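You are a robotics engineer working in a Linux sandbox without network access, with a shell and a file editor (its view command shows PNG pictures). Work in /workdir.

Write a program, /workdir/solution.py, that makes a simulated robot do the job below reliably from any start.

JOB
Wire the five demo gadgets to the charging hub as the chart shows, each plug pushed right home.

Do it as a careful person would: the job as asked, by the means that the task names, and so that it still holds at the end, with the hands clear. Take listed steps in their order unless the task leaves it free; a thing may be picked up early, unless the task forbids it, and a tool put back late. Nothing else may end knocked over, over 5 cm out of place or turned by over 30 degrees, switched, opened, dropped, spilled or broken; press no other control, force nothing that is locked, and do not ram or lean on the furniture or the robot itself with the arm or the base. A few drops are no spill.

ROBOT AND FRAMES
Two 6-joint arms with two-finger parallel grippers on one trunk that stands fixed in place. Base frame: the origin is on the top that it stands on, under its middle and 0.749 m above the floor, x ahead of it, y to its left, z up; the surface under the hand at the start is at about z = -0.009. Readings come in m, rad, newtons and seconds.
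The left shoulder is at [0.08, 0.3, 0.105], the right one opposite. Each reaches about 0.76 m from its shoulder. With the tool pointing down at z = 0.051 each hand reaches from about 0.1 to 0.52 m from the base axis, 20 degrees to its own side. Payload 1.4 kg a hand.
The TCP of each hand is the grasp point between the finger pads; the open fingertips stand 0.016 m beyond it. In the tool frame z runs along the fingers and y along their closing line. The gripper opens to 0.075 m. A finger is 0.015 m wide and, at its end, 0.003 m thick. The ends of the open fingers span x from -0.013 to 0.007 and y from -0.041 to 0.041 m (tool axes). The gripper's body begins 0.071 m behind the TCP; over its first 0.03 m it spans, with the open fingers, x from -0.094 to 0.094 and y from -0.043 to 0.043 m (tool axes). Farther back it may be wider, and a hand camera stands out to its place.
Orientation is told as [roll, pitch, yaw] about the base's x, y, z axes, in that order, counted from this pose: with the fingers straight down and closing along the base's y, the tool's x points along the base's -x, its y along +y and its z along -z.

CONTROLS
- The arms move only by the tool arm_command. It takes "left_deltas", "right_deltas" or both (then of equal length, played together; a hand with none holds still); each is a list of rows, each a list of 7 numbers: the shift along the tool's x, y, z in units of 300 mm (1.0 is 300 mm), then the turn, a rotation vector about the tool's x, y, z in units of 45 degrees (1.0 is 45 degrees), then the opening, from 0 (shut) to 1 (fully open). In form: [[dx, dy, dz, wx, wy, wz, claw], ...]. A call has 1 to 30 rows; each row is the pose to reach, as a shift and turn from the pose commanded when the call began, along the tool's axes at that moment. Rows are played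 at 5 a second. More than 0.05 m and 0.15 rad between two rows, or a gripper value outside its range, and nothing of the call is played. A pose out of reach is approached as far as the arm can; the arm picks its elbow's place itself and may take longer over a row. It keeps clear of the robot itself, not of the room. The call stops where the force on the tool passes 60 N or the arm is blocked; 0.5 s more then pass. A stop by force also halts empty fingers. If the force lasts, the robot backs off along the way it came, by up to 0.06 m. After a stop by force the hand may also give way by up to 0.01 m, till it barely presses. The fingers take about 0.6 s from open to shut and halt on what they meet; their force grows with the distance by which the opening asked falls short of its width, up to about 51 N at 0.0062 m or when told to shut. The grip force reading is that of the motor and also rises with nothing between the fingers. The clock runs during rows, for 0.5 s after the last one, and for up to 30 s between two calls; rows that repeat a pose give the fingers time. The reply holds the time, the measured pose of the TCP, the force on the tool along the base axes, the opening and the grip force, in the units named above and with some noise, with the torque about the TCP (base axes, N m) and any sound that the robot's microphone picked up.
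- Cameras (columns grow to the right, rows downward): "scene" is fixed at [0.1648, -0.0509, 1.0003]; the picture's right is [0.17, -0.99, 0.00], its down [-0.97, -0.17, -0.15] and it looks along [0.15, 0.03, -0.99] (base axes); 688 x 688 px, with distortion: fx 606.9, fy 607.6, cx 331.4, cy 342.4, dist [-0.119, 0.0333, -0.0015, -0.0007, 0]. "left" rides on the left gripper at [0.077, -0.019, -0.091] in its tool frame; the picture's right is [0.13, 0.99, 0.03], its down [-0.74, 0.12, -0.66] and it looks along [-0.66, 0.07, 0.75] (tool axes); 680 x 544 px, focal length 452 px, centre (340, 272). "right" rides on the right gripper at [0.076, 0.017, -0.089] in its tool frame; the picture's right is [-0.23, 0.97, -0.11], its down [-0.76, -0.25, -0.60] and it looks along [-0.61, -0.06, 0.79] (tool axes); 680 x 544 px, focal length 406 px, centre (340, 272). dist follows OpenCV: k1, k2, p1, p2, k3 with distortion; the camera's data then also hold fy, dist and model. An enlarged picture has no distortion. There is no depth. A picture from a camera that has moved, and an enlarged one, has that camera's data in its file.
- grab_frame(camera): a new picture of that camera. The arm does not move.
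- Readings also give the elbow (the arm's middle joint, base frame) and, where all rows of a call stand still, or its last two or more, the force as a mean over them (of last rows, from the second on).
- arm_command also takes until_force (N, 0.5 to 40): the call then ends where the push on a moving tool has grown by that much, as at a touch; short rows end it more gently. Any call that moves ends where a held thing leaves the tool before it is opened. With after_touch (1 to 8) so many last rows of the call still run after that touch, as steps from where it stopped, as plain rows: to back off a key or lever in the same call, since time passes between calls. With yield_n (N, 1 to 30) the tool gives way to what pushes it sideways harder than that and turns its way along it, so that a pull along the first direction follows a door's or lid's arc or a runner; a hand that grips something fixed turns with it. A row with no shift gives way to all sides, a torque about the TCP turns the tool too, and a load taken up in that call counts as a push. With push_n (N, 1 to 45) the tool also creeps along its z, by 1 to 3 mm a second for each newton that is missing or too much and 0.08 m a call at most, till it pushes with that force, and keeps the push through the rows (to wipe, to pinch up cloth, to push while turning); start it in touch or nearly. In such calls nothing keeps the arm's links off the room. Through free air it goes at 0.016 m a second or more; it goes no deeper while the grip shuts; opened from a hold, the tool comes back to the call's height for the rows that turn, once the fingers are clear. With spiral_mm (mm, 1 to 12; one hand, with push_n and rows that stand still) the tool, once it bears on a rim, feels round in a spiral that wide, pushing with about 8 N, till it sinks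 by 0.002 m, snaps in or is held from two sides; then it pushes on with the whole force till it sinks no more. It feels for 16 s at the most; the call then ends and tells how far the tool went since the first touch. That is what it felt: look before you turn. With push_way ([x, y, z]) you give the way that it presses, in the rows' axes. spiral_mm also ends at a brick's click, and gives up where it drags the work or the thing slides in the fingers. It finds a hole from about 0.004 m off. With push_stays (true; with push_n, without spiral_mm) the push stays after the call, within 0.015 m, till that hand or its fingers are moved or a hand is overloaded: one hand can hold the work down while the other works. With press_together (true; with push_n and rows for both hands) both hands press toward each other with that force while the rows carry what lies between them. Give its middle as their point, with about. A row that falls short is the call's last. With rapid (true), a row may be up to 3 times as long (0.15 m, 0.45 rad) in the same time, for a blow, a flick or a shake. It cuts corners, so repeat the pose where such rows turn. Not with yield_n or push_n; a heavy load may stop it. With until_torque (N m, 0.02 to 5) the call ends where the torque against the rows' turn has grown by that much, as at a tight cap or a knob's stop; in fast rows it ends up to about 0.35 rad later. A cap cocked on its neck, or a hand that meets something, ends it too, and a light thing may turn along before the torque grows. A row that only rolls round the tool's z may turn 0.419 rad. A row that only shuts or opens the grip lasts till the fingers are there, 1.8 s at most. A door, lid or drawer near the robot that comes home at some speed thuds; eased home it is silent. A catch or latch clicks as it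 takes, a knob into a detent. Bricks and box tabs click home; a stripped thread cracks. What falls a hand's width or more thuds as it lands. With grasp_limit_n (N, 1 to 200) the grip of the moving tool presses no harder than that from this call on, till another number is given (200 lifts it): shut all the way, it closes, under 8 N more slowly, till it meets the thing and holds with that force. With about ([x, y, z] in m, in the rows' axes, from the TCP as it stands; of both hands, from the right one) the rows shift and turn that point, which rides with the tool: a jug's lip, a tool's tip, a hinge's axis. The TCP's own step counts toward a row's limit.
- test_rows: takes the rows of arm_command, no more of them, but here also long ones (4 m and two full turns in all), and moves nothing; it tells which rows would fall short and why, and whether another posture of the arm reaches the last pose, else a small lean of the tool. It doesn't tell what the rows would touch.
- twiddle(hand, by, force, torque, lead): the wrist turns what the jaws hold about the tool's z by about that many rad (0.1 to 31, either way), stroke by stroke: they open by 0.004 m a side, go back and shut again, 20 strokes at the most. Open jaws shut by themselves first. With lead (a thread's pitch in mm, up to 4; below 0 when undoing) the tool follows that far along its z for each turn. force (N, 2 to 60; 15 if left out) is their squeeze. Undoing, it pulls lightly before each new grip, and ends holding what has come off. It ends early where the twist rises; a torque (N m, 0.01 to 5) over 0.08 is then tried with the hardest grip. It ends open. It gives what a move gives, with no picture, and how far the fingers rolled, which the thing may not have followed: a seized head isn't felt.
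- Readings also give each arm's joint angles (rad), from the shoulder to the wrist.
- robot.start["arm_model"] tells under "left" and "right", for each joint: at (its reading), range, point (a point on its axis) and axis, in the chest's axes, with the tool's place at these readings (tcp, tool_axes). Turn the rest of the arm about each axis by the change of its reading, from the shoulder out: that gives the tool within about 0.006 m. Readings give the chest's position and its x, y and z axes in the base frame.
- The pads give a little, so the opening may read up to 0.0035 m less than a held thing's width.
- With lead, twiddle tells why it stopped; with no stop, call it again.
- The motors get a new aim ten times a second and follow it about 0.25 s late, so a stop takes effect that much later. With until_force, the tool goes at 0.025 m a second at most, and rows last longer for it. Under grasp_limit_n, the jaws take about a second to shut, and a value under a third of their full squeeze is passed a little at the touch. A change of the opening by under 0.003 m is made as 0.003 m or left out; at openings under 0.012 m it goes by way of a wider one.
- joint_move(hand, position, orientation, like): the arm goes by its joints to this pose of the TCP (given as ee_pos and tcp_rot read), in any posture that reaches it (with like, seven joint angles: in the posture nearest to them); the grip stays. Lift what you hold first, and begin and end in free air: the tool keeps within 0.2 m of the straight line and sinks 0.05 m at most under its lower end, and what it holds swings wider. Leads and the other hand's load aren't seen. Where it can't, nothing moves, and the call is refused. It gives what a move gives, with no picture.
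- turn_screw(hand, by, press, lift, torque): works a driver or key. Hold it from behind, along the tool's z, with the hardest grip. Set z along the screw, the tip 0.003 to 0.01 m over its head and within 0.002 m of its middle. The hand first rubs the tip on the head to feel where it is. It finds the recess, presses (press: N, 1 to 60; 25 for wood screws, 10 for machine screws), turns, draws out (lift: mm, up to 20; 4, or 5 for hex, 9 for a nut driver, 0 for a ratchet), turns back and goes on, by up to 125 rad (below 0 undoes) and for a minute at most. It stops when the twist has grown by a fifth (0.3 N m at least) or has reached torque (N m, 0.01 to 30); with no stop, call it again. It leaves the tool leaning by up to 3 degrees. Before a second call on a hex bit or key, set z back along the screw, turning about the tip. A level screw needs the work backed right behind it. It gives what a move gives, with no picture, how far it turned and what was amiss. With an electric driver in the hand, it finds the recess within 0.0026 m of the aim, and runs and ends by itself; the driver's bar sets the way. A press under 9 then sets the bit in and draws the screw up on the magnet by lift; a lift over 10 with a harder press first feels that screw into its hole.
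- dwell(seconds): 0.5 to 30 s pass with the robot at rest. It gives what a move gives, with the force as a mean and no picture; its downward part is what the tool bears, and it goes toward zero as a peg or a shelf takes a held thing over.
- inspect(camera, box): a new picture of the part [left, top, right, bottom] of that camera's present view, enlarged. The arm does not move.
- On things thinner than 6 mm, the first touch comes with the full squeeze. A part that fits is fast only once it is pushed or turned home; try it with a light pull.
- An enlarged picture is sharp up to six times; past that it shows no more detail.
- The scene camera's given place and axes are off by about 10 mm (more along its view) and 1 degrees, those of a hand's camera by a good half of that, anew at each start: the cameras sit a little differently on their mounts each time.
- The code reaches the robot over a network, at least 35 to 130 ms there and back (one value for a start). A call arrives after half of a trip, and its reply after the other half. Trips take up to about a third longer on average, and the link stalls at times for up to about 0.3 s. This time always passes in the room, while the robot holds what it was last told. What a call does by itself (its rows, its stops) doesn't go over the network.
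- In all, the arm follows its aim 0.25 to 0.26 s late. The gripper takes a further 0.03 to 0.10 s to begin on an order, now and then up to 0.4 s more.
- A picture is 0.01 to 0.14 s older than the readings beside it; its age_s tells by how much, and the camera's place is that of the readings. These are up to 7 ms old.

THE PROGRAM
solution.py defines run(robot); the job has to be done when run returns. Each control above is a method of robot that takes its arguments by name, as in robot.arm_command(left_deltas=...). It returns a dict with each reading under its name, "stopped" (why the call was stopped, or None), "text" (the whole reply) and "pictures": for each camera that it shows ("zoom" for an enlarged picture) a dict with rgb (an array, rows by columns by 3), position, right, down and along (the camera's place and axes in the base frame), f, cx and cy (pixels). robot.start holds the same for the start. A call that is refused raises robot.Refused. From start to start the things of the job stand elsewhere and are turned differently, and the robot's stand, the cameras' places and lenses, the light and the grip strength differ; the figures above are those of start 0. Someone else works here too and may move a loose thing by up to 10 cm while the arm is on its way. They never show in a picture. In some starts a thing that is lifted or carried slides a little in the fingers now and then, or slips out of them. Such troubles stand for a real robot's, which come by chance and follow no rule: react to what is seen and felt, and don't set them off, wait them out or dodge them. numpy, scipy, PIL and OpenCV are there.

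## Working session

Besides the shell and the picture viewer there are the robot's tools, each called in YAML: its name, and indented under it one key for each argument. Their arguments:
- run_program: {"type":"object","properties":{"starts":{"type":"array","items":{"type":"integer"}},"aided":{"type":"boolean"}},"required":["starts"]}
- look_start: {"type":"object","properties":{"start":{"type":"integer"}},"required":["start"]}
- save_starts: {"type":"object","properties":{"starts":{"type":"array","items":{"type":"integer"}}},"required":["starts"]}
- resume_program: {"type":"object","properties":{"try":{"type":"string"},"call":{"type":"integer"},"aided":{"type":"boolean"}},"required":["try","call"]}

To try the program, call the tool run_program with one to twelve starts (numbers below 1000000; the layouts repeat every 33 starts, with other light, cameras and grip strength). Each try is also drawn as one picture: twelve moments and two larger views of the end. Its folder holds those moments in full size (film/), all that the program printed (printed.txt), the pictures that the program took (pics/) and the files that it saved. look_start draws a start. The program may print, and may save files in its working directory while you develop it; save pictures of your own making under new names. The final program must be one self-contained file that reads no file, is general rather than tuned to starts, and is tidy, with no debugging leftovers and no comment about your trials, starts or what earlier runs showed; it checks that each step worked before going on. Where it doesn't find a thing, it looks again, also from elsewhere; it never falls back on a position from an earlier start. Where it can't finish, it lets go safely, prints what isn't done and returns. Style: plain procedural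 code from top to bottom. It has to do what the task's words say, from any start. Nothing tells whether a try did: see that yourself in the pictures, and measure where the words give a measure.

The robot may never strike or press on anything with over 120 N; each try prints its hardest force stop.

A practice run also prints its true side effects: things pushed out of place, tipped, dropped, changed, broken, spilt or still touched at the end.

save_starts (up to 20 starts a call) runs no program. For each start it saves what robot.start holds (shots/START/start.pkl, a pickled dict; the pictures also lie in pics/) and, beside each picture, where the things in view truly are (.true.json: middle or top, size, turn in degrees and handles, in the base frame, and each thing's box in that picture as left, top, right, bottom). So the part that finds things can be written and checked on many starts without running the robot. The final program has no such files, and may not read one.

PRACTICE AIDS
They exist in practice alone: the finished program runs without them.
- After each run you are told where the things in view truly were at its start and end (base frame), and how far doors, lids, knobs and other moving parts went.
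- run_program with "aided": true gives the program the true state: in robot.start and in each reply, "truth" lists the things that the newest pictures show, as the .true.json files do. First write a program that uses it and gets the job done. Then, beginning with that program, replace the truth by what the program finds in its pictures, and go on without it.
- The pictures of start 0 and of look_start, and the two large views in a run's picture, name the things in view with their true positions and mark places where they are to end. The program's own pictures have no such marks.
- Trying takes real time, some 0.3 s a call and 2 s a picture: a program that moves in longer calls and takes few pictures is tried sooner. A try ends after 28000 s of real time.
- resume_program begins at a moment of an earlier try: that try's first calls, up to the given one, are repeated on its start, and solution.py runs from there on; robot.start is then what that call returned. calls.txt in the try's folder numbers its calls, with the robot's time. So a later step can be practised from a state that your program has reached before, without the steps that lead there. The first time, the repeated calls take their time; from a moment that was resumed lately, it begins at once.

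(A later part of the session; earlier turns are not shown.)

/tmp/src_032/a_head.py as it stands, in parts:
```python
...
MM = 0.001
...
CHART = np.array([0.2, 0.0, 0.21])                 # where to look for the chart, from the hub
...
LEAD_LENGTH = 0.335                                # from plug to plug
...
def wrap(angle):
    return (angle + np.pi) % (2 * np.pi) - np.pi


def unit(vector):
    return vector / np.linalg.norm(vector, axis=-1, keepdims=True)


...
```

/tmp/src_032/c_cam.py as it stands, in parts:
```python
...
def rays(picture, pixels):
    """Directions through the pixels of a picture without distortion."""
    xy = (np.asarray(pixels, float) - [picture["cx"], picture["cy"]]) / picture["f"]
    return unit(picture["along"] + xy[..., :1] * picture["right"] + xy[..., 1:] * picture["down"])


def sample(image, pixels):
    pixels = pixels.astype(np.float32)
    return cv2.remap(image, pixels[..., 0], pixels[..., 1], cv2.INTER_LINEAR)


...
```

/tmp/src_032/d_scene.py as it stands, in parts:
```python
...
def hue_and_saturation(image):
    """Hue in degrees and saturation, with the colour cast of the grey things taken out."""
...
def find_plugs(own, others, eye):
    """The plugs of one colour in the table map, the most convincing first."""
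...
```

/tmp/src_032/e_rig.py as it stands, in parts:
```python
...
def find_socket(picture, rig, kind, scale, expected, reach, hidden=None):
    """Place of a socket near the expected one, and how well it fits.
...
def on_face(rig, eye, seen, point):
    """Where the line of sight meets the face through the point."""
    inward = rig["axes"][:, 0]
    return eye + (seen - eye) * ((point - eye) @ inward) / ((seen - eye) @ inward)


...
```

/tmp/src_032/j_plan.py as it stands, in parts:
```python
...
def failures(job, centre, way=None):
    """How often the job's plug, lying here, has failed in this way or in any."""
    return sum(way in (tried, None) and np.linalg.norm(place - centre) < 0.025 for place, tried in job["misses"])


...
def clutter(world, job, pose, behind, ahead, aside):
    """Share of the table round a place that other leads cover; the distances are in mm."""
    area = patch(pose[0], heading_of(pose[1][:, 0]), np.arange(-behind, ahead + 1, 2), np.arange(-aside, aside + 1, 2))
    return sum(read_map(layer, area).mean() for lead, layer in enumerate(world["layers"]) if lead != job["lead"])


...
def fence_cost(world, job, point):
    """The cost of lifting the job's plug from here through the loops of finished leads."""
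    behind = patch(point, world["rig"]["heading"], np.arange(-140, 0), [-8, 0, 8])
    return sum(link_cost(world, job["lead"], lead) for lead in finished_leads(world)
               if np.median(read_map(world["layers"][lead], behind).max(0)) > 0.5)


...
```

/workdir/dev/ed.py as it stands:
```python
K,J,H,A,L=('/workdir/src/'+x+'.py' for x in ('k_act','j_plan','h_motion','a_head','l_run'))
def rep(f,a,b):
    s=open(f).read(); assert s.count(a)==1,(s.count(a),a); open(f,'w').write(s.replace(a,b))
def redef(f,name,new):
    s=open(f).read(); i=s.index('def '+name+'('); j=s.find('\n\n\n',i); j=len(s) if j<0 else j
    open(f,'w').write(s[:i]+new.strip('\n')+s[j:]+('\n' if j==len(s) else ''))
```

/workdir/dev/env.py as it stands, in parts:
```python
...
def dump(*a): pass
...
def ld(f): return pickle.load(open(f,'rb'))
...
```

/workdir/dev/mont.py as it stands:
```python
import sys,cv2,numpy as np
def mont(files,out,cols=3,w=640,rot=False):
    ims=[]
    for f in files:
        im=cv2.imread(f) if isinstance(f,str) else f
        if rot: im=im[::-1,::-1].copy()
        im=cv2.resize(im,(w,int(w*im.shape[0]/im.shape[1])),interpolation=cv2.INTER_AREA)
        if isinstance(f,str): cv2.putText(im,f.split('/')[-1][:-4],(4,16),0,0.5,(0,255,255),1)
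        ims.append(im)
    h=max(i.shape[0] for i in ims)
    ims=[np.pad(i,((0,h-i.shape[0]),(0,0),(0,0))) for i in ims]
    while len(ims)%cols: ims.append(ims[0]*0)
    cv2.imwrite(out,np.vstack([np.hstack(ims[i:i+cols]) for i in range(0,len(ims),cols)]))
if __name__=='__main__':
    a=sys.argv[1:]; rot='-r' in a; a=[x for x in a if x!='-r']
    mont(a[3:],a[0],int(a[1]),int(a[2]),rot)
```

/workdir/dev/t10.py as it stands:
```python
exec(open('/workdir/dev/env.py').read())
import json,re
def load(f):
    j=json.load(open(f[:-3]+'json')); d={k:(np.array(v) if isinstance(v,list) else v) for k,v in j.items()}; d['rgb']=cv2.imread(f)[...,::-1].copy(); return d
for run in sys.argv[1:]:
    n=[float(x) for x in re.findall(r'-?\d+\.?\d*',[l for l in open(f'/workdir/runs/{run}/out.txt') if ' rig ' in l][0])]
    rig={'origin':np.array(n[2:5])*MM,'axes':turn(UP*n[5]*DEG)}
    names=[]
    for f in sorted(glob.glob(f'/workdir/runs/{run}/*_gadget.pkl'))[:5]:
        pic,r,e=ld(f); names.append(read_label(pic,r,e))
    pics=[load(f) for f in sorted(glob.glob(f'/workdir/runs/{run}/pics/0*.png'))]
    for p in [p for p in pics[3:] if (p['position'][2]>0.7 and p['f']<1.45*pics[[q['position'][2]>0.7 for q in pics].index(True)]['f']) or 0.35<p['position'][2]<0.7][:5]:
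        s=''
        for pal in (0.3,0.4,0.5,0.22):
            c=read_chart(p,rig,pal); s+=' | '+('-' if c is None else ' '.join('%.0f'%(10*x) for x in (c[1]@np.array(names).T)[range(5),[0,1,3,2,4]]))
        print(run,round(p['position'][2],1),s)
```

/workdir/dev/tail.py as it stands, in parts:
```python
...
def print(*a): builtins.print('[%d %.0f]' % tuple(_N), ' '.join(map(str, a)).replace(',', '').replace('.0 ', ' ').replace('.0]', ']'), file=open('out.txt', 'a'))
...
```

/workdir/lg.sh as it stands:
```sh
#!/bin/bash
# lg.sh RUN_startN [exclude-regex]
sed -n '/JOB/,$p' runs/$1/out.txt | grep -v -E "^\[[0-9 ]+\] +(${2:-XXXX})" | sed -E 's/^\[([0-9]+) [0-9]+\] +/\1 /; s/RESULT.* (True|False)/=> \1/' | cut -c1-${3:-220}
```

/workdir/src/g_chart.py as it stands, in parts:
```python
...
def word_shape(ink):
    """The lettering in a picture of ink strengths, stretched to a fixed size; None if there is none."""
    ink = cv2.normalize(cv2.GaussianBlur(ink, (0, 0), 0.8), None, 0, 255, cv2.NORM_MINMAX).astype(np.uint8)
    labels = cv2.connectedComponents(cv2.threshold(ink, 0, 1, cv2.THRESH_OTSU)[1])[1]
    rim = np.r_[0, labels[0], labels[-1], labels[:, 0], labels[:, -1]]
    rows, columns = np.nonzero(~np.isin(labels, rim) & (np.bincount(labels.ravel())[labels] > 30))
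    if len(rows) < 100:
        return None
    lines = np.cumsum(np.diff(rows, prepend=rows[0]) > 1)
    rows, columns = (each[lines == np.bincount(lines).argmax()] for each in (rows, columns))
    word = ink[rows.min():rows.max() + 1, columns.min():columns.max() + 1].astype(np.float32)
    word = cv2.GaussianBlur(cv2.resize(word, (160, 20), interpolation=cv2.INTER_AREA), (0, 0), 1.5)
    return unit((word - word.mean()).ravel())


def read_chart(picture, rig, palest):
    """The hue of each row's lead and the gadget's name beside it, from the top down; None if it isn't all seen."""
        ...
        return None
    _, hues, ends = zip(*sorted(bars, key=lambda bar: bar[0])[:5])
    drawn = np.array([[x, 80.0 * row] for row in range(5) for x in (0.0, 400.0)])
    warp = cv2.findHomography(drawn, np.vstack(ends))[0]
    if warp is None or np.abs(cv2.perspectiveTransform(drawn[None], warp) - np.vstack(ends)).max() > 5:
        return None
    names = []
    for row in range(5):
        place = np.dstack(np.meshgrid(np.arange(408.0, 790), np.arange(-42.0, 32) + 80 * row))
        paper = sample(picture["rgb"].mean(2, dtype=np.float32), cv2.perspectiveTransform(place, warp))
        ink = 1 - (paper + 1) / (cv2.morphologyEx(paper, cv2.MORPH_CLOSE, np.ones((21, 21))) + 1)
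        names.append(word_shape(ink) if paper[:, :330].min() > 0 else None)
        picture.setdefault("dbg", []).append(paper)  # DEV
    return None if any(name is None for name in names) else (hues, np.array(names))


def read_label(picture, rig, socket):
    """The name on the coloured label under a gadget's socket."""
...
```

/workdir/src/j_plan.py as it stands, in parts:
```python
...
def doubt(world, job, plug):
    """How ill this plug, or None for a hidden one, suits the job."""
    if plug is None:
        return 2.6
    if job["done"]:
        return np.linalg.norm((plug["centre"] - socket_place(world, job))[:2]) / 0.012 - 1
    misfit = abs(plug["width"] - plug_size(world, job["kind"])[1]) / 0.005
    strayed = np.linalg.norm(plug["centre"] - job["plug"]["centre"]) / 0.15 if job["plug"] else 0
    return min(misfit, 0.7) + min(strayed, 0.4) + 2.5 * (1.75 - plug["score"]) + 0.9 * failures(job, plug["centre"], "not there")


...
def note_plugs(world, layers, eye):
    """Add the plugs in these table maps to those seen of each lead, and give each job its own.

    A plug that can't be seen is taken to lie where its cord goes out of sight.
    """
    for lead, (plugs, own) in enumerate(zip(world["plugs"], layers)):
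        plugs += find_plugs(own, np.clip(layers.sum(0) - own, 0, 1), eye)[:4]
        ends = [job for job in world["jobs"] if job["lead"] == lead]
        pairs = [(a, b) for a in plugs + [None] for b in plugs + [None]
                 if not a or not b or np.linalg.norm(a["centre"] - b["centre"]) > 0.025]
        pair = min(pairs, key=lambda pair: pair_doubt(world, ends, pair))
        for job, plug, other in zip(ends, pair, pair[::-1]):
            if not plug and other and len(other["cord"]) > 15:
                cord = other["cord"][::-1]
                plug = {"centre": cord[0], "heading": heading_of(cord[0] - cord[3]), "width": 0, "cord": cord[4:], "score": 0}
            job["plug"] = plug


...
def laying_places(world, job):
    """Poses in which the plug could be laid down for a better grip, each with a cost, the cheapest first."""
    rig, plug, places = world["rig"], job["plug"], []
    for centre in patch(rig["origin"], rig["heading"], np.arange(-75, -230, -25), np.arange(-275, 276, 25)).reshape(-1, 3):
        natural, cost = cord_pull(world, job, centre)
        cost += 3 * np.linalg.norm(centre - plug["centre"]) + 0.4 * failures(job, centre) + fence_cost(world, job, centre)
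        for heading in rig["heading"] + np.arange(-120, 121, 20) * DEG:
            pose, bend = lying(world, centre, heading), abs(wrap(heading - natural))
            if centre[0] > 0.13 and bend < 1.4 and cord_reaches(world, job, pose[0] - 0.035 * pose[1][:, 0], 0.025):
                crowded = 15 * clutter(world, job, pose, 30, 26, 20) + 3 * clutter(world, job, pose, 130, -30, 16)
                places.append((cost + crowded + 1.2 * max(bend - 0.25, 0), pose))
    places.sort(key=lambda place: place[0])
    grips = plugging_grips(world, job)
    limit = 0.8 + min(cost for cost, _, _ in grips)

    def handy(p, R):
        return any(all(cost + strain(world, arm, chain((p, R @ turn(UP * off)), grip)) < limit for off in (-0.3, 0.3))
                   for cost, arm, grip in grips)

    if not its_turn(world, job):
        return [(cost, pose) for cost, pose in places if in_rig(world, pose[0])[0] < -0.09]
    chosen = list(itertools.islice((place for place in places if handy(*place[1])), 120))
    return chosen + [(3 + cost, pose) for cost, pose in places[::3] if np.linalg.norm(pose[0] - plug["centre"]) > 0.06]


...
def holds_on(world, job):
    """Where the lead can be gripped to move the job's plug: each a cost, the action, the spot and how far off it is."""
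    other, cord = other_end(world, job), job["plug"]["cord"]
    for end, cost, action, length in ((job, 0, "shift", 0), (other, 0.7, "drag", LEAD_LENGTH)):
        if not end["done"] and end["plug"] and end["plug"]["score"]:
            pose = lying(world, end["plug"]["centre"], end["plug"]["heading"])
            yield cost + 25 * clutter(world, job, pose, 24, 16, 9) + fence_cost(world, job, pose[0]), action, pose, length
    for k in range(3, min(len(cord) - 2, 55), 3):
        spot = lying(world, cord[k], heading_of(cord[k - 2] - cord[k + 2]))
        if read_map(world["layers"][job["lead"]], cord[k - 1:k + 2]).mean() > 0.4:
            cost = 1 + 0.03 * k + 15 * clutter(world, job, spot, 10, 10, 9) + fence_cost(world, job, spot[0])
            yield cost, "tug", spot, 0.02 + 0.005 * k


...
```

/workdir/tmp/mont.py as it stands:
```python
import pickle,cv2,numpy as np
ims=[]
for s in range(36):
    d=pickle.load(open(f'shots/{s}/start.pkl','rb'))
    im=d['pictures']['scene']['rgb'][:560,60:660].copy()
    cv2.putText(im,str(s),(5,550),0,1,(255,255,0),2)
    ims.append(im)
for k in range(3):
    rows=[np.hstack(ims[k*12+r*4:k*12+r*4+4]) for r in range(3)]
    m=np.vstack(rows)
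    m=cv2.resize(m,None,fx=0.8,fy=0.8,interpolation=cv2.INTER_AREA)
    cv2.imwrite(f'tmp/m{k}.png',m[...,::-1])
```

```bash
cd /workdir && python3 dev/v.py 032_start7 70 295 329 373 425 735 1131 1270 032_start27 $(ls runs/032_start27/ | grep table | sed 's/_table.pkl//' | awk '$1>780 && $1<1005' | sed -n '1p;4p;5p;7p' | sed 's/^0*//') c4; ./lg.sh 032_start27 'lower|ORDER|lean|refit|lay' 170 | awk '($1>=790 && $1<=1030)' | grep -v '=>'; cat > /tmp/t.py <<'E'
exec(open('/workdir/dev/t10.py').read().split('for run in')[0])
rig={'origin':np.array([332.6,-70.9,-4])*MM,'axes':np.eye(3)}
p=load('/workdir/runs/032_start5/pics/051_zoom.png')
hue, saturation = hue_and_saturation(cv2.GaussianBlur(p["rgb"], (0, 0), 1))
for pal in (0.22,0.3):
  count, labels, stats, _ = cv2.connectedComponentsWithStats((saturation > pal).astype(np.uint8))
  for label in 1 + np.flatnonzero(stats[1:, 4] > 300):
    px = np.argwhere(labels == label)[:, ::-1]; sp=np.linalg.svd(px-px.mean(0),full_matrices=False)[1]
    if stats[label,1]<290: print(pal,stats[label],round(sp[0]/sp[1],1))
E
python3 /tmp/t.py
```

```text
795 JOB red small turn 0 ([82 154] 85 13.3 1.4) truth ([128 -182 -2] -94 90) ('tug' 'right' 3 [0 -20 0] ([206 -112] 91.0))
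798 cord at 9 0.76
805 STOPPED ["(row 2: the arm would meet the robot's body; short by 0.005 m and 0 "] [86 21 14]
806 cord gap 0.2
822 JOB red large turn 0 ([78 117] 84 0 0.0) truth ([74 151 -3] 88 90) ('tug' 'left' 3.11 [31 -0 177] ([186 -92] -81.0))
825 cord at 18 0.74
826 STOPPED ["(row 3: the arm would meet the robot's body; short by 0.004 m and 0.01"] [70 38 40]
832 STOPPED ["(row 1: the arm would meet the robot's body; short by 0.003 m and 0 "] [69 41 17]
833 cord gap 0.4
859 JOB red large turn 1 ([79 118] 84 0 0.0) truth ([74 151 -3] 90 90) ('tug' 'right' 3.28 [0 -20 0] ([184 -9] 100.0))
862 cord at 9.5 0.76
870 cord gap 0.0
876 LOOK WITH HANDS
897 JOB red large turn 2 ([121 -228] -92 13.6 1.39) truth ([72 150 -3] 80 90) ('drag' 'left' 3.61 [0 -38 0] ([184 183] -93.0))
897 TIGHT ROUTE [33.5 35.5 35.5 37.5 37.5]
901 GOT CLEAR
901 TIGHT ROUTE [33.5 35.5 35.5 37.5 37.5]
904 spot [18 -11 4] [20 -5 -0] 0.89 0.69
933 JOB red small turn 1 ([197 167] -15 12.8 1.6) truth ([188 168 -2] -15 90) ('shift' 'left' 1.15 [0 -20 0] ([202 161] 20.0))
936 spot [-1 -9 -3] [-2 -3 1] 0.91 0.69
937 out of reach
956 JOB red small turn 2 ([197 167] -15 12.8 1.6) truth ([188 168 -2] -15 90) ('shift' 'right' 1.85 [0 0 0] ([233 66] -40.0))
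959 spot [-7 1 -1] [-16 2 -1] 0.91 0.82
1002 JOB red large turn 3 ([77 66] 179 0 0.0) truth ([23 180 -3] 56 90) ('tug' 'left' 2.76 [0 0 180] ([224 32] 18.0))
1005 cord at 5.5 0.76
1012 cord gap 1.3
1025 LOOK WITH HANDS
0.22 [ 324  111  173   32 1629] 17.7
0.22 [ 329  150  165   29 1297] 19.8
0.22 [333 186 159  26 969] 23.5
0.22 [337 218 153  26 945] 23.1
0.22 [341 249 147  24 771] 25.6
0.3 [ 324  112  172   30 1423] 19.5
0.3 [ 329  150  165   28 1140] 21.8
0.3 [334 186 157  26 824] 25.8
0.3 [338 218 152  26 815] 25.5
0.3 [342 249 146  24 644] 28.2
```

View /tmp/v.png

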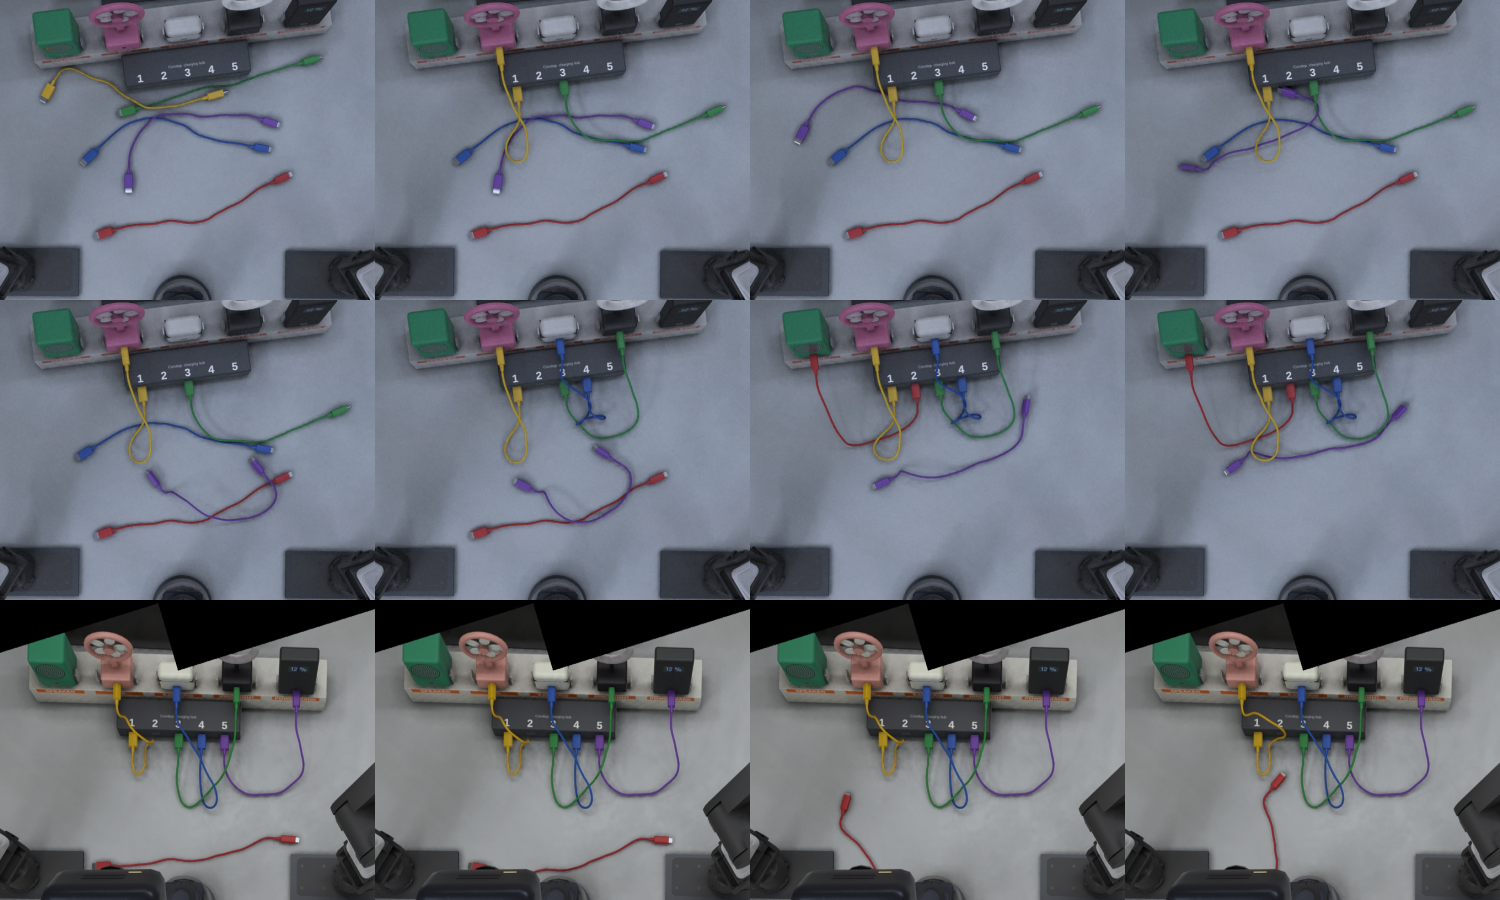

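```bash
cd /workdir && ./lg.sh 032_start7 'ORDER|lean|refit' 150 | awk '($1>=749 && $1<=885)|| ($1>=984 && $1<=1050)' | grep -E 'lay|gap|lower' | cut -c1-110; ./lg.sh 032_start7 'ORDER|lean|lower' 150 | awk '($1>=1271 && $1<=1425)'; cat >> /tmp/t.py <<'E'
eye=p['position']-rig['origin']
for e in ([[324,138],[495,116]],[[342,270],[487,252]]):
    s=rays(p,np.array(e)); print(eye+s*(CHART[0]-eye[0])/s[:,:1])
read_chart(p,rig,0.3); print(len(p.get('dbg',[])))
q=[x for x in map(load,sorted(glob.glob('/workdir/runs/031_start0/pics/0[345]*.png'))) if x['position'][2]>0.7 and x['f']<900][0]; read_chart(q,rig,0.3)
cv2.imwrite('/tmp/v.png',np.hstack([np.vstack(x['dbg']) for x in (p,q) if 'dbg' in x]))
E
python3 /tmp/t.py | tail -5
```

```text
761 lower [2.1 0.9 13.4] [13.4 13 7.5 4.5 3.3 -0.5] [-0.4 0.1 -0.5] 3.7
762 gap odd 7.4 -68.8
763 lay flat 55.0
774 lower [0.1 0.4 35.5] [35.5 30.8 25.4 20.6 19.9 19.5] [-0.5 0.8 19.5] 15.0
797 lower [0.4 -0.1 15.9] [15.9 12.9 9.4 5.2 3.3 0.2 -3.2] [-0.6 0.1 -3.2] 4.6
798 gap odd 7.4 -74.5
799 lay flat 55
809 lower [2.2 1 37.2] [37.2 31.3 25.7 20.1 19.8] [-0.6 0.6 19.8] 9.6
833 lower [-0.1 0.2 13.3] [13.3 9.3 5.9 4.2 2.1 -0.1] [0.3 -0.3 -0.1] 6.1
834 gap odd 7 105.6
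835 lay flat -55
843 lower [0.2 -1.4 35.8] [35.8 29.4 29.3] [1.8 -2.7 29.3] 7.1
867 lower [-0.4 0.2 15.7] [15.7 11.1 8.7 2.5 1.3 0.5 -3.1] [-0.1 -0.2 -3.1] 4.4
868 gap odd 7.4 -73.3
869 lay flat 55
878 lower [-0 -0.1 32.3] [32.3 29.4 23.6 23.4] [2.3 1.2 23.4] 7.1
996 lower [0.6 -0.1 16] [16 12.1 8.4 4.9 1.7 -1] [0.1 0.1 -1] 4.4
997 gap odd 7.4 -66.7
998 lay flat 55.0
1008 lower [-0.9 0 31.9] [31.9 27.5 23.7 23.2 23] [3.2 0.9 23] 12.5
1030 lower [0.5 -1 14.5] [14.5 11.5 6.9 5.2 2.2 -1.1] [0.5 0.2 -1.1] 9.3
1031 gap odd 7.4 -66.6
1032 lay flat 55.0
1042 lower [1.9 -0.2 39] [39 34.4 28.6 23.5 23.4] [1.5 0.8 23.4] 13.1
1271 JOB purple small turn 6 ([260 144] 126 12.1 1.61) truth ([251 135 1] -53 101) ('plug in' 'right' 0 [0 -43 0] None)
1274 spot [21 8 5] [-13 -15 2] 0.89 0.73
1277 refit [-13.3 -0.2 6.1] [-1.3 -1.2 0.2] 0.51
1286 gap 4.2
1291 refit [7.1 -2.1 0.2] [-2.9 -6.3 -1.4] 0.56
1302 held poor 0.11
1315 => False
1322 JOB purple small turn 7 ([274 174] 94 12.6 1.64) truth ([263 165 0] -84 99) ('plug in' 'right' 0 [0 -43 0] None)
1325 spot [15 16 9] [-1 -14 2] 0.91 0.66
1328 refit [-1.9 1.1 4.6] [-0.4 0.9 -0.3] 0.89
1339 held [-13 0.2 -6.2] [-1.3 -33.7 -0.4] 0.35 gap 12.2 0.999
1347 refit [-1 -1.3 -1.2] [1.1 -0 0.2] 0.07
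1349 => False
1356 JOB purple small turn 8 ([275 176] 97 12.6 1.63) truth ([264 167 0] -82 99) ('plug in' 'right' 0.8 [0 -43 0] None)
1359 spot [15 15 8] [-1 -14 2] 0.91 0.64
1362 refit [-1.4 1.8 4.5] [-0.6 1 -0.2] 0.84
1365 gap 0.0
1370 refit [-1.3 -2.4 0.1] [-0 0 -0.3] 0.9
1380 held [-11.1 0.3 -4.9] [-0.9 -33.7 -0.1] 0.32 gap 12.2 0.998
1381 around
1384 around
1390 held poor 0.12
1391 socket [-4.1 -3 -2.6] 1.0
1395 held poor 0.23
1396 socket [2.1 0.1 -2.3] 0.7
1400 held poor 0.18
1401 socket [-4.1 -2.8 -1] 1.0
1405 held poor 0.17
1406 socket [-4.9 -3.2 -2.4] 1.0
1419 => False
[[ 0.2     0.0121  0.3692]
 [ 0.2    -0.161   0.3659]]
[[ 0.2     0.0125  0.1253]
 [ 0.2    -0.178   0.1164]]
5[ WARN:0@0.610] global loadsave.cpp:1063 imwrite_ Unsupported depth image for selected encoder is fallbacked to CV_8U.
```

View /tmp/v.png

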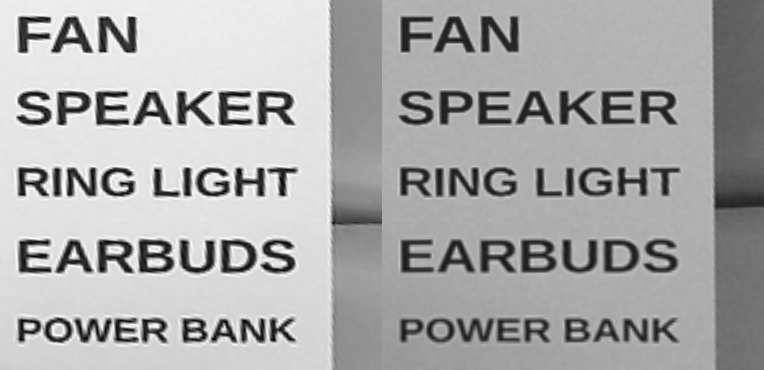

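```bash
cd /workdir && cat > /tmp/e4.py <<'E'
exec(open('/workdir/dev/ed.py').read())
G,I='/workdir/src/g_chart.py','/workdir/src/i_survey.py'
rep(G,'''    lines = np.cumsum(np.diff(rows, prepend=rows[0]) > 1)
    rows, columns = (each[lines == np.bincount(lines).argmax()] for each in (rows, columns))
''','')
rep(G,'''    rows, columns = np.nonzero(~np.isin(labels, rim) & (np.bincount(labels.ravel())[labels] > 30))
    if len(rows) < 100:
        return None
''','''    letters = ~np.isin(labels, rim) & (np.bincount(labels.ravel())[labels] > 30)
    if letters.sum() < 100:
        return None
    words = cv2.connectedComponents(cv2.dilate(letters.astype(np.uint8), np.ones((1, 27))))[1] * letters
    rows, columns = np.nonzero(words == np.bincount(words[letters]).argmax())
''')
rep(G,'''        place = np.dstack(np.meshgrid(np.arange(408.0, 790), np.arange(-42.0, 32) + 80 * row))
        paper = sample(picture["rgb"].mean(2, dtype=np.float32), cv2.perspectiveTransform(place, warp))
''','''        place = np.dstack(np.meshgrid(np.arange(408.0, 760), np.arange(-42.0, 32) + 80 * row))
        paper = sample(picture["rgb"].mean(2, dtype=np.float32) + 1, cv2.perspectiveTransform(place, warp))
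''')
rep(J,'''    return min(misfit, 0.7) + min(strayed, 0.4) + 2.5 * (1.75 - plug["score"]) + 0.9 * failures(job, plug["centre"], "not there")''',
'''    misfit = min(misfit, 0.7) * np.interp(plug["score"], [1.35, 1.6], [0.2, 1])
    return misfit + min(strayed, 0.25) + 2.5 * (1.75 - plug["score"]) + 0.9 * failures(job, plug["centre"], "not there")''')
rep(J,'''        plugs += find_plugs(own, np.clip(layers.sum(0) - own, 0, 1), eye)[:4]
''','''        known = [plug for plug in plugs if plug["score"] > 1.4]
        plugs += [new for new in find_plugs(own, np.clip(layers.sum(0) - own, 0, 1), eye)[:4]
                  if all(np.linalg.norm(new["centre"] - plug["centre"]) > 0.08 for plug in known)]
''')
rep(J,'''        cost += 3 * np.linalg.norm(centre - plug["centre"]) + 0.4 * failures(job, centre) + fence_cost(world, job, centre)
''','''        cost += 3 * np.linalg.norm(centre - plug["centre"]) + 0.4 * failures(job, centre) + fence_cost(world, job, centre)
        cost += 1.5 * max(abs(wrap(natural - plug["heading"])) - 1.7, 0)
''')
rep(J,'(other, 0.7, "drag", LEAD_LENGTH)','(other, 1.5, "drag", LEAD_LENGTH)')
rep(J,'''            cost = 1 + 0.03 * k + 15 * clutter(world, job, spot, 10, 10, 9) + fence_cost(world, job, spot[0])
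            yield cost, "tug"''','''            cost = 1.3 + 0.03 * k + 15 * clutter(world, job, spot, 10, 10, 9) + fence_cost(world, job, spot[0])
            yield cost + 30 * max(0.13 - spot[0][0], 0), "tug"''')
E
python3 /tmp/e4.py; python3 dev/t10.py 032_start5 031_start0 031_start11 032_start31 032_start7| tail; cat dev/t4.py; ls dev; grep -l "robot.start" dev/*.py
```

```text
032_start5 1.0  | 10 10 10 10 9 | 10 10 10 10 9 | - | 10 10 10 10 10
032_start5 1.0  | 10 10 9 10 9 | - | - | 10 10 9 10 9
031_start0 1.0  | -1 10 9 10 10 | - | - | -1 10 9 9 10
031_start11 1.0  | 10 10 9 1 1 | 10 10 9 1 1 | - | 10 10 9 1 1
032_start31 1.0  | 10 10 10 1 10 | 9 10 9 1 10 | - | 10 10 10 1 9
"""t4.py RUN n ... : redo look_from_above + plan on table dumps and draw"""
exec(open('/workdir/dev/env.py').read())
COL='yrgbp'
can_follow=lambda *a:True
def load_world(run,n):
    f=[f for f in P(run,'table') if int(f.split('/')[-1][:4])<=n][-1]; w=ld(f)
    w['arms']=[dict(a,aim=(np.array([0.17,0.5*a['side'],0.15]),attitude(0.5*a['side'],0.2)),gap=0.03) for a in arms0(int(run.split('start')[1])%33)]; w['layers']=lead_layers(w['tiles'],w['rig'],w['hues']); w['plugs']=[[] for _ in range(5)]
    for j in w['jobs']: j.setdefault('plug',None); j['misses']=[m for m in j['misses'] if isinstance(m[1],str) and int(run[:3])>28]
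    note_plugs(w,w['layers'],w['tiles'][0]['position']); return w
def show(w,label,plan=True):
    S=1.25; im=cv2.resize(bgr(mosaic(w['tiles'],TABLE_MAP)),None,fx=S,fy=S,interpolation=cv2.INTER_CUBIC); px=lambda p:tuple((table_cells(p)*S).astype(int).tolist())
    pend=[j for j in w['jobs'] if not j['done']]; loose=[j['lead'] for j in pend if j['kind']=='large']
    for j in pend:
        if j['plug']: cv2.putText(im,j['kind'][0].upper()+('?' if not j['plug']['score'] else ''),px(j['plug']['centre']),0,0.5,(255,255,255),1)
    pend=[j for j in pend if its_turn(w,j) or hemmed_in(w,j)]
    if pend and plan:
        j=min(pend,key=lambda j:awkwardness(w,j)); t=time.time(); st=j['plug'] and plan_step(w,j)
        print(label,*['%s%s %.1f<%s'%(COL[k['lead']],k['kind'][0],awkwardness(w,k),''.join(COL[l] for l in range(5) if l!=k['lead'] and k['plug'] and lies_under(w,k,l))) for k in pend],'=>',COL[j['lead']],st and (st['action'],st['arm']['name'],round(float(st['cost']),2),dg(roll_of(st['spot']))),round(time.time()-t,1))
        if j['plug']:
            for q in j['plug']['cord']: cv2.circle(im,px(q),1,(255,255,255),-1)
        if st and 'lay' in st:
            pl=chain(st['lay'],inverse(st['grip'])); cv2.line(im,px(st['spot'][0]),px(pl[0]),(0,0,0),1); cv2.arrowedLine(im,px(pl[0]),px(pl[0]+0.025*pl[1][:,0]),(255,255,0),2)
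    c=px(w['rig']['origin']); im=np.pad(im,((100,100),(100,100),(0,0)))[c[1]+30:c[1]+430,c[0]+100-375:c[0]+100+375].copy(); cv2.putText(im,label,(5,390),0,0.7,(0,255,255),2); return im
if __name__=='__main__':
    ims=[]
    for a in sys.argv[1:]:
        if 'start' in a: run=a
        else: ims.append(show(load_world(run,int(a)),run[9:]+' '+a))
    ims+=[ims[0]*0]*(len(ims)%2); cv2.imwrite('/tmp/v.png',np.vstack([np.hstack(ims[i:i+2]) for i in range(0,len(ims),2)]))
base.py
brief.py
e1.py
e10.py
e11.py
e12.py
e13.py
e14.py
e15.py
e16.py
e2.py
e3.py
e30.py
e31.py
e4.py
e5.py
e6.py
e7.py
e8.py
e9.py
ed.py
env.py
ins.py
kin.py
mock.py
mont.py
ref.pkl
sum.py
t1.py
t10.py
t2.py
t3.py
t4.py
t9.py
tail.py
v.py
vis0.py
dev/base.py
dev/e13.py
dev/e15.py
dev/e16.py
dev/e3.py
dev/e5.py
dev/e6.pyTraceback (most recent call last):
  File "/workdir/dev/t10.py", line 15, in <module>
    c=read_chart(p,rig,pal); s+=' | '+('-' if c is None else ' '.join('%.0f'%(10*x) for x in (c[1]@np.array(names).T)[range(5),[0,1,3,2,4]]))
                                                                                                   ~~~~~~~~^^^^^^^
ValueError: setting an array element with a sequence. The requested array has an inhomogeneous shape after 1 dimensions. The detected shape was (5,) + inhomogeneous part.
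```

```bash
cd /workdir && cat > dev/t11.py <<'E'
exec(open('/workdir/dev/env.py').read())
N={}
for run in sorted(glob.glob('/workdir/runs/03[12]*')+glob.glob('/workdir/runs/029*')):
    fs=sorted(glob.glob(run+'/*_gadget.pkl'))
    if len(fs)!=6: continue
    for k,f in zip((1,2,0,-1,-2,0),fs):
        pic,r,e=ld(f); c='/tmp/sock_'+f[14:].replace('/','_')
        if not os.path.exists(c): pickle.dump(on_face(r,pic['position'],find_socket(pic,r,'round' if abs(k)==1 else 'small',1,e,0.016)[0],e),open(c,'wb'))
        n=read_label(pic,r,ld(c)); N.setdefault(k,[]).append((np.zeros(3200) if n is None else n,pic.get('dbg'),f))
ims=[]
for k in N:
    m=unit(np.median([x[0] for x in N[k]],0)); s=np.array([x[0]@m for x in N[k]]); print(k,np.sort(s)[:6].round(2))
    ims+=[N[k][i][1] for i in np.flatnonzero(s<0.8) if N[k][i][1] is not None]
if ims: cv2.imwrite('/tmp/v.png',np.vstack(ims[:6]).astype(np.uint8))
E
sed -i '1a import os' dev/t11.py; python3 dev/t11.py
```

```text
1 [-0.12 -0.12  0.98  0.99  0.99  0.99]
2 [0.98 0.98 0.99 0.99 0.99 0.99]
0 [0.09 0.1  0.1  0.17 0.79 0.98]
-1 [0.97 0.97 0.97 0.98 0.98 0.98]
-2 [0.09 0.96 0.98 0.98 0.98 0.98]
```

View /tmp/v.png

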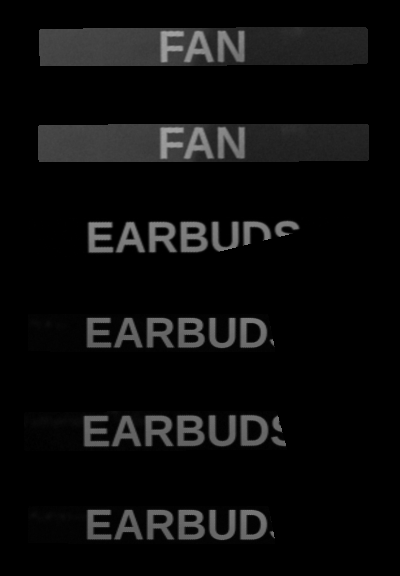

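```bash
cd /workdir && ls && wc -l src/*.py && cat build.sh && cat dev/tail.py
```

```text
build.sh
dev
lg.sh
pics
runs
shots
solution.py
src
start0
tmp
v.sh
   92 src/a_head.py
  139 src/b_arm.py
   93 src/c_cam.py
  164 src/d_scene.py
  138 src/e_rig.py
  129 src/f_hand.py
   64 src/g_chart.py
  150 src/h_motion.py
  147 src/i_survey.py
  347 src/j_plan.py
  379 src/k_act.py
   39 src/l_run.py
 1881 total
#!/bin/bash
# usage: build.sh [experiment]  -> dev build
python3 - "$@" <<'P'
import glob,sys
fs=sorted(glob.glob('/workdir/src/*.py'))+['/workdir/dev/'+x+'.py' for x in sys.argv[1:]]+['/workdir/dev/tail.py']
s='\n\n\n'.join(open(f).read().strip('\n') for f in fs)+'\n'
compile(s,'solution.py','exec'); open('/workdir/solution.py','w').write(s)
P


import builtins, pickle, traceback
_N = [0, 0.0]
def print(*a): builtins.print('[%d %.0f]' % tuple(_N), ' '.join(map(str, a)).replace(',', '').replace('.0 ', ' ').replace('.0]', ']'), file=open('out.txt', 'a'))
def mm(v, d=1): return np.round(np.asarray(v) * 1000, d).tolist()
def dg(v, d=1): return np.round(np.degrees(v), d).tolist()
def dump(name, x): pickle.dump(x, open('%04d_%s.pkl' % (_N[0], name), 'wb'))
class _Spy:
    def __init__(s, r): s._r = r; s.start = r.start; s.truth = {}
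    def __getstate__(s): return {}
    def __getattr__(s, n):
        if n.startswith('_'): raise AttributeError(n)
        f = getattr(s._r, n)
        if n == 'Refused' or not callable(f): return f
        def g(**k):
            x = f(**k); _N[0] += 1; _N[1] = x.get('t', _N[1])
            for t in x.get('truth') or []: s.truth[t['name']] = t
            for l in x['text'].splitlines():
                if l.startswith('heard'): print(l)
            return x
        return g
_run = run
def run(robot):
    np.set_printoptions(precision=4, suppress=True, linewidth=200)
    try: _run(_Spy(robot))
    except SystemExit: print("LIMIT")
    except Exception: print(traceback.format_exc()); builtins.print(traceback.format_exc()[-200:])

COL=['yellow','red','green','blue','purple']
def tru(world, job):
    t = world['robot'].truth.get('%s %s plug' % (COL[job['lead']], job['kind']))
    return t and (mm(t['centre'], 0), round((t['yaw'] + 270) % 360 - 180), t['tilt'])
def spy(world, arm, job, tag):
    if not SPY or tag != 'stuck': return ''
    dump(tag, look(arm, place_of(arm, FINGER_HEEL) - 0.005 * UP, 2.2))
    return tru(world, job)
def report(world, job, step, pending):
    if _N[1] > LIMIT: raise SystemExit
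    plug = job['plug']; print('ORDER', *['%s%s %.1f' % (COL[j['lead']][0], j['kind'][0], awkwardness(world, j)) for j in pending])
    print('JOB', COL[job['lead']], job['kind'], 'turn', job['turns'], plug and (mm(plug['centre'][:2], 0), dg(plug['heading'], 0), mm(plug['width']), round(float(plug['score']), 2)), 'truth', tru(world, job),
          step and (step['action'], step['arm']['name'], round(float(step['cost']), 2), dg(turn_vector(step['grip'][1] @ FINGERS_DOWN), 0), step.get('lay') and (mm(step['lay'][0][:2], 0), dg(np.arctan2(-step['lay'][1][0, 1], step['lay'][1][1, 1]), 0))))
SPY=1; LIMIT=1600; GADGETS_FIRST=0
```

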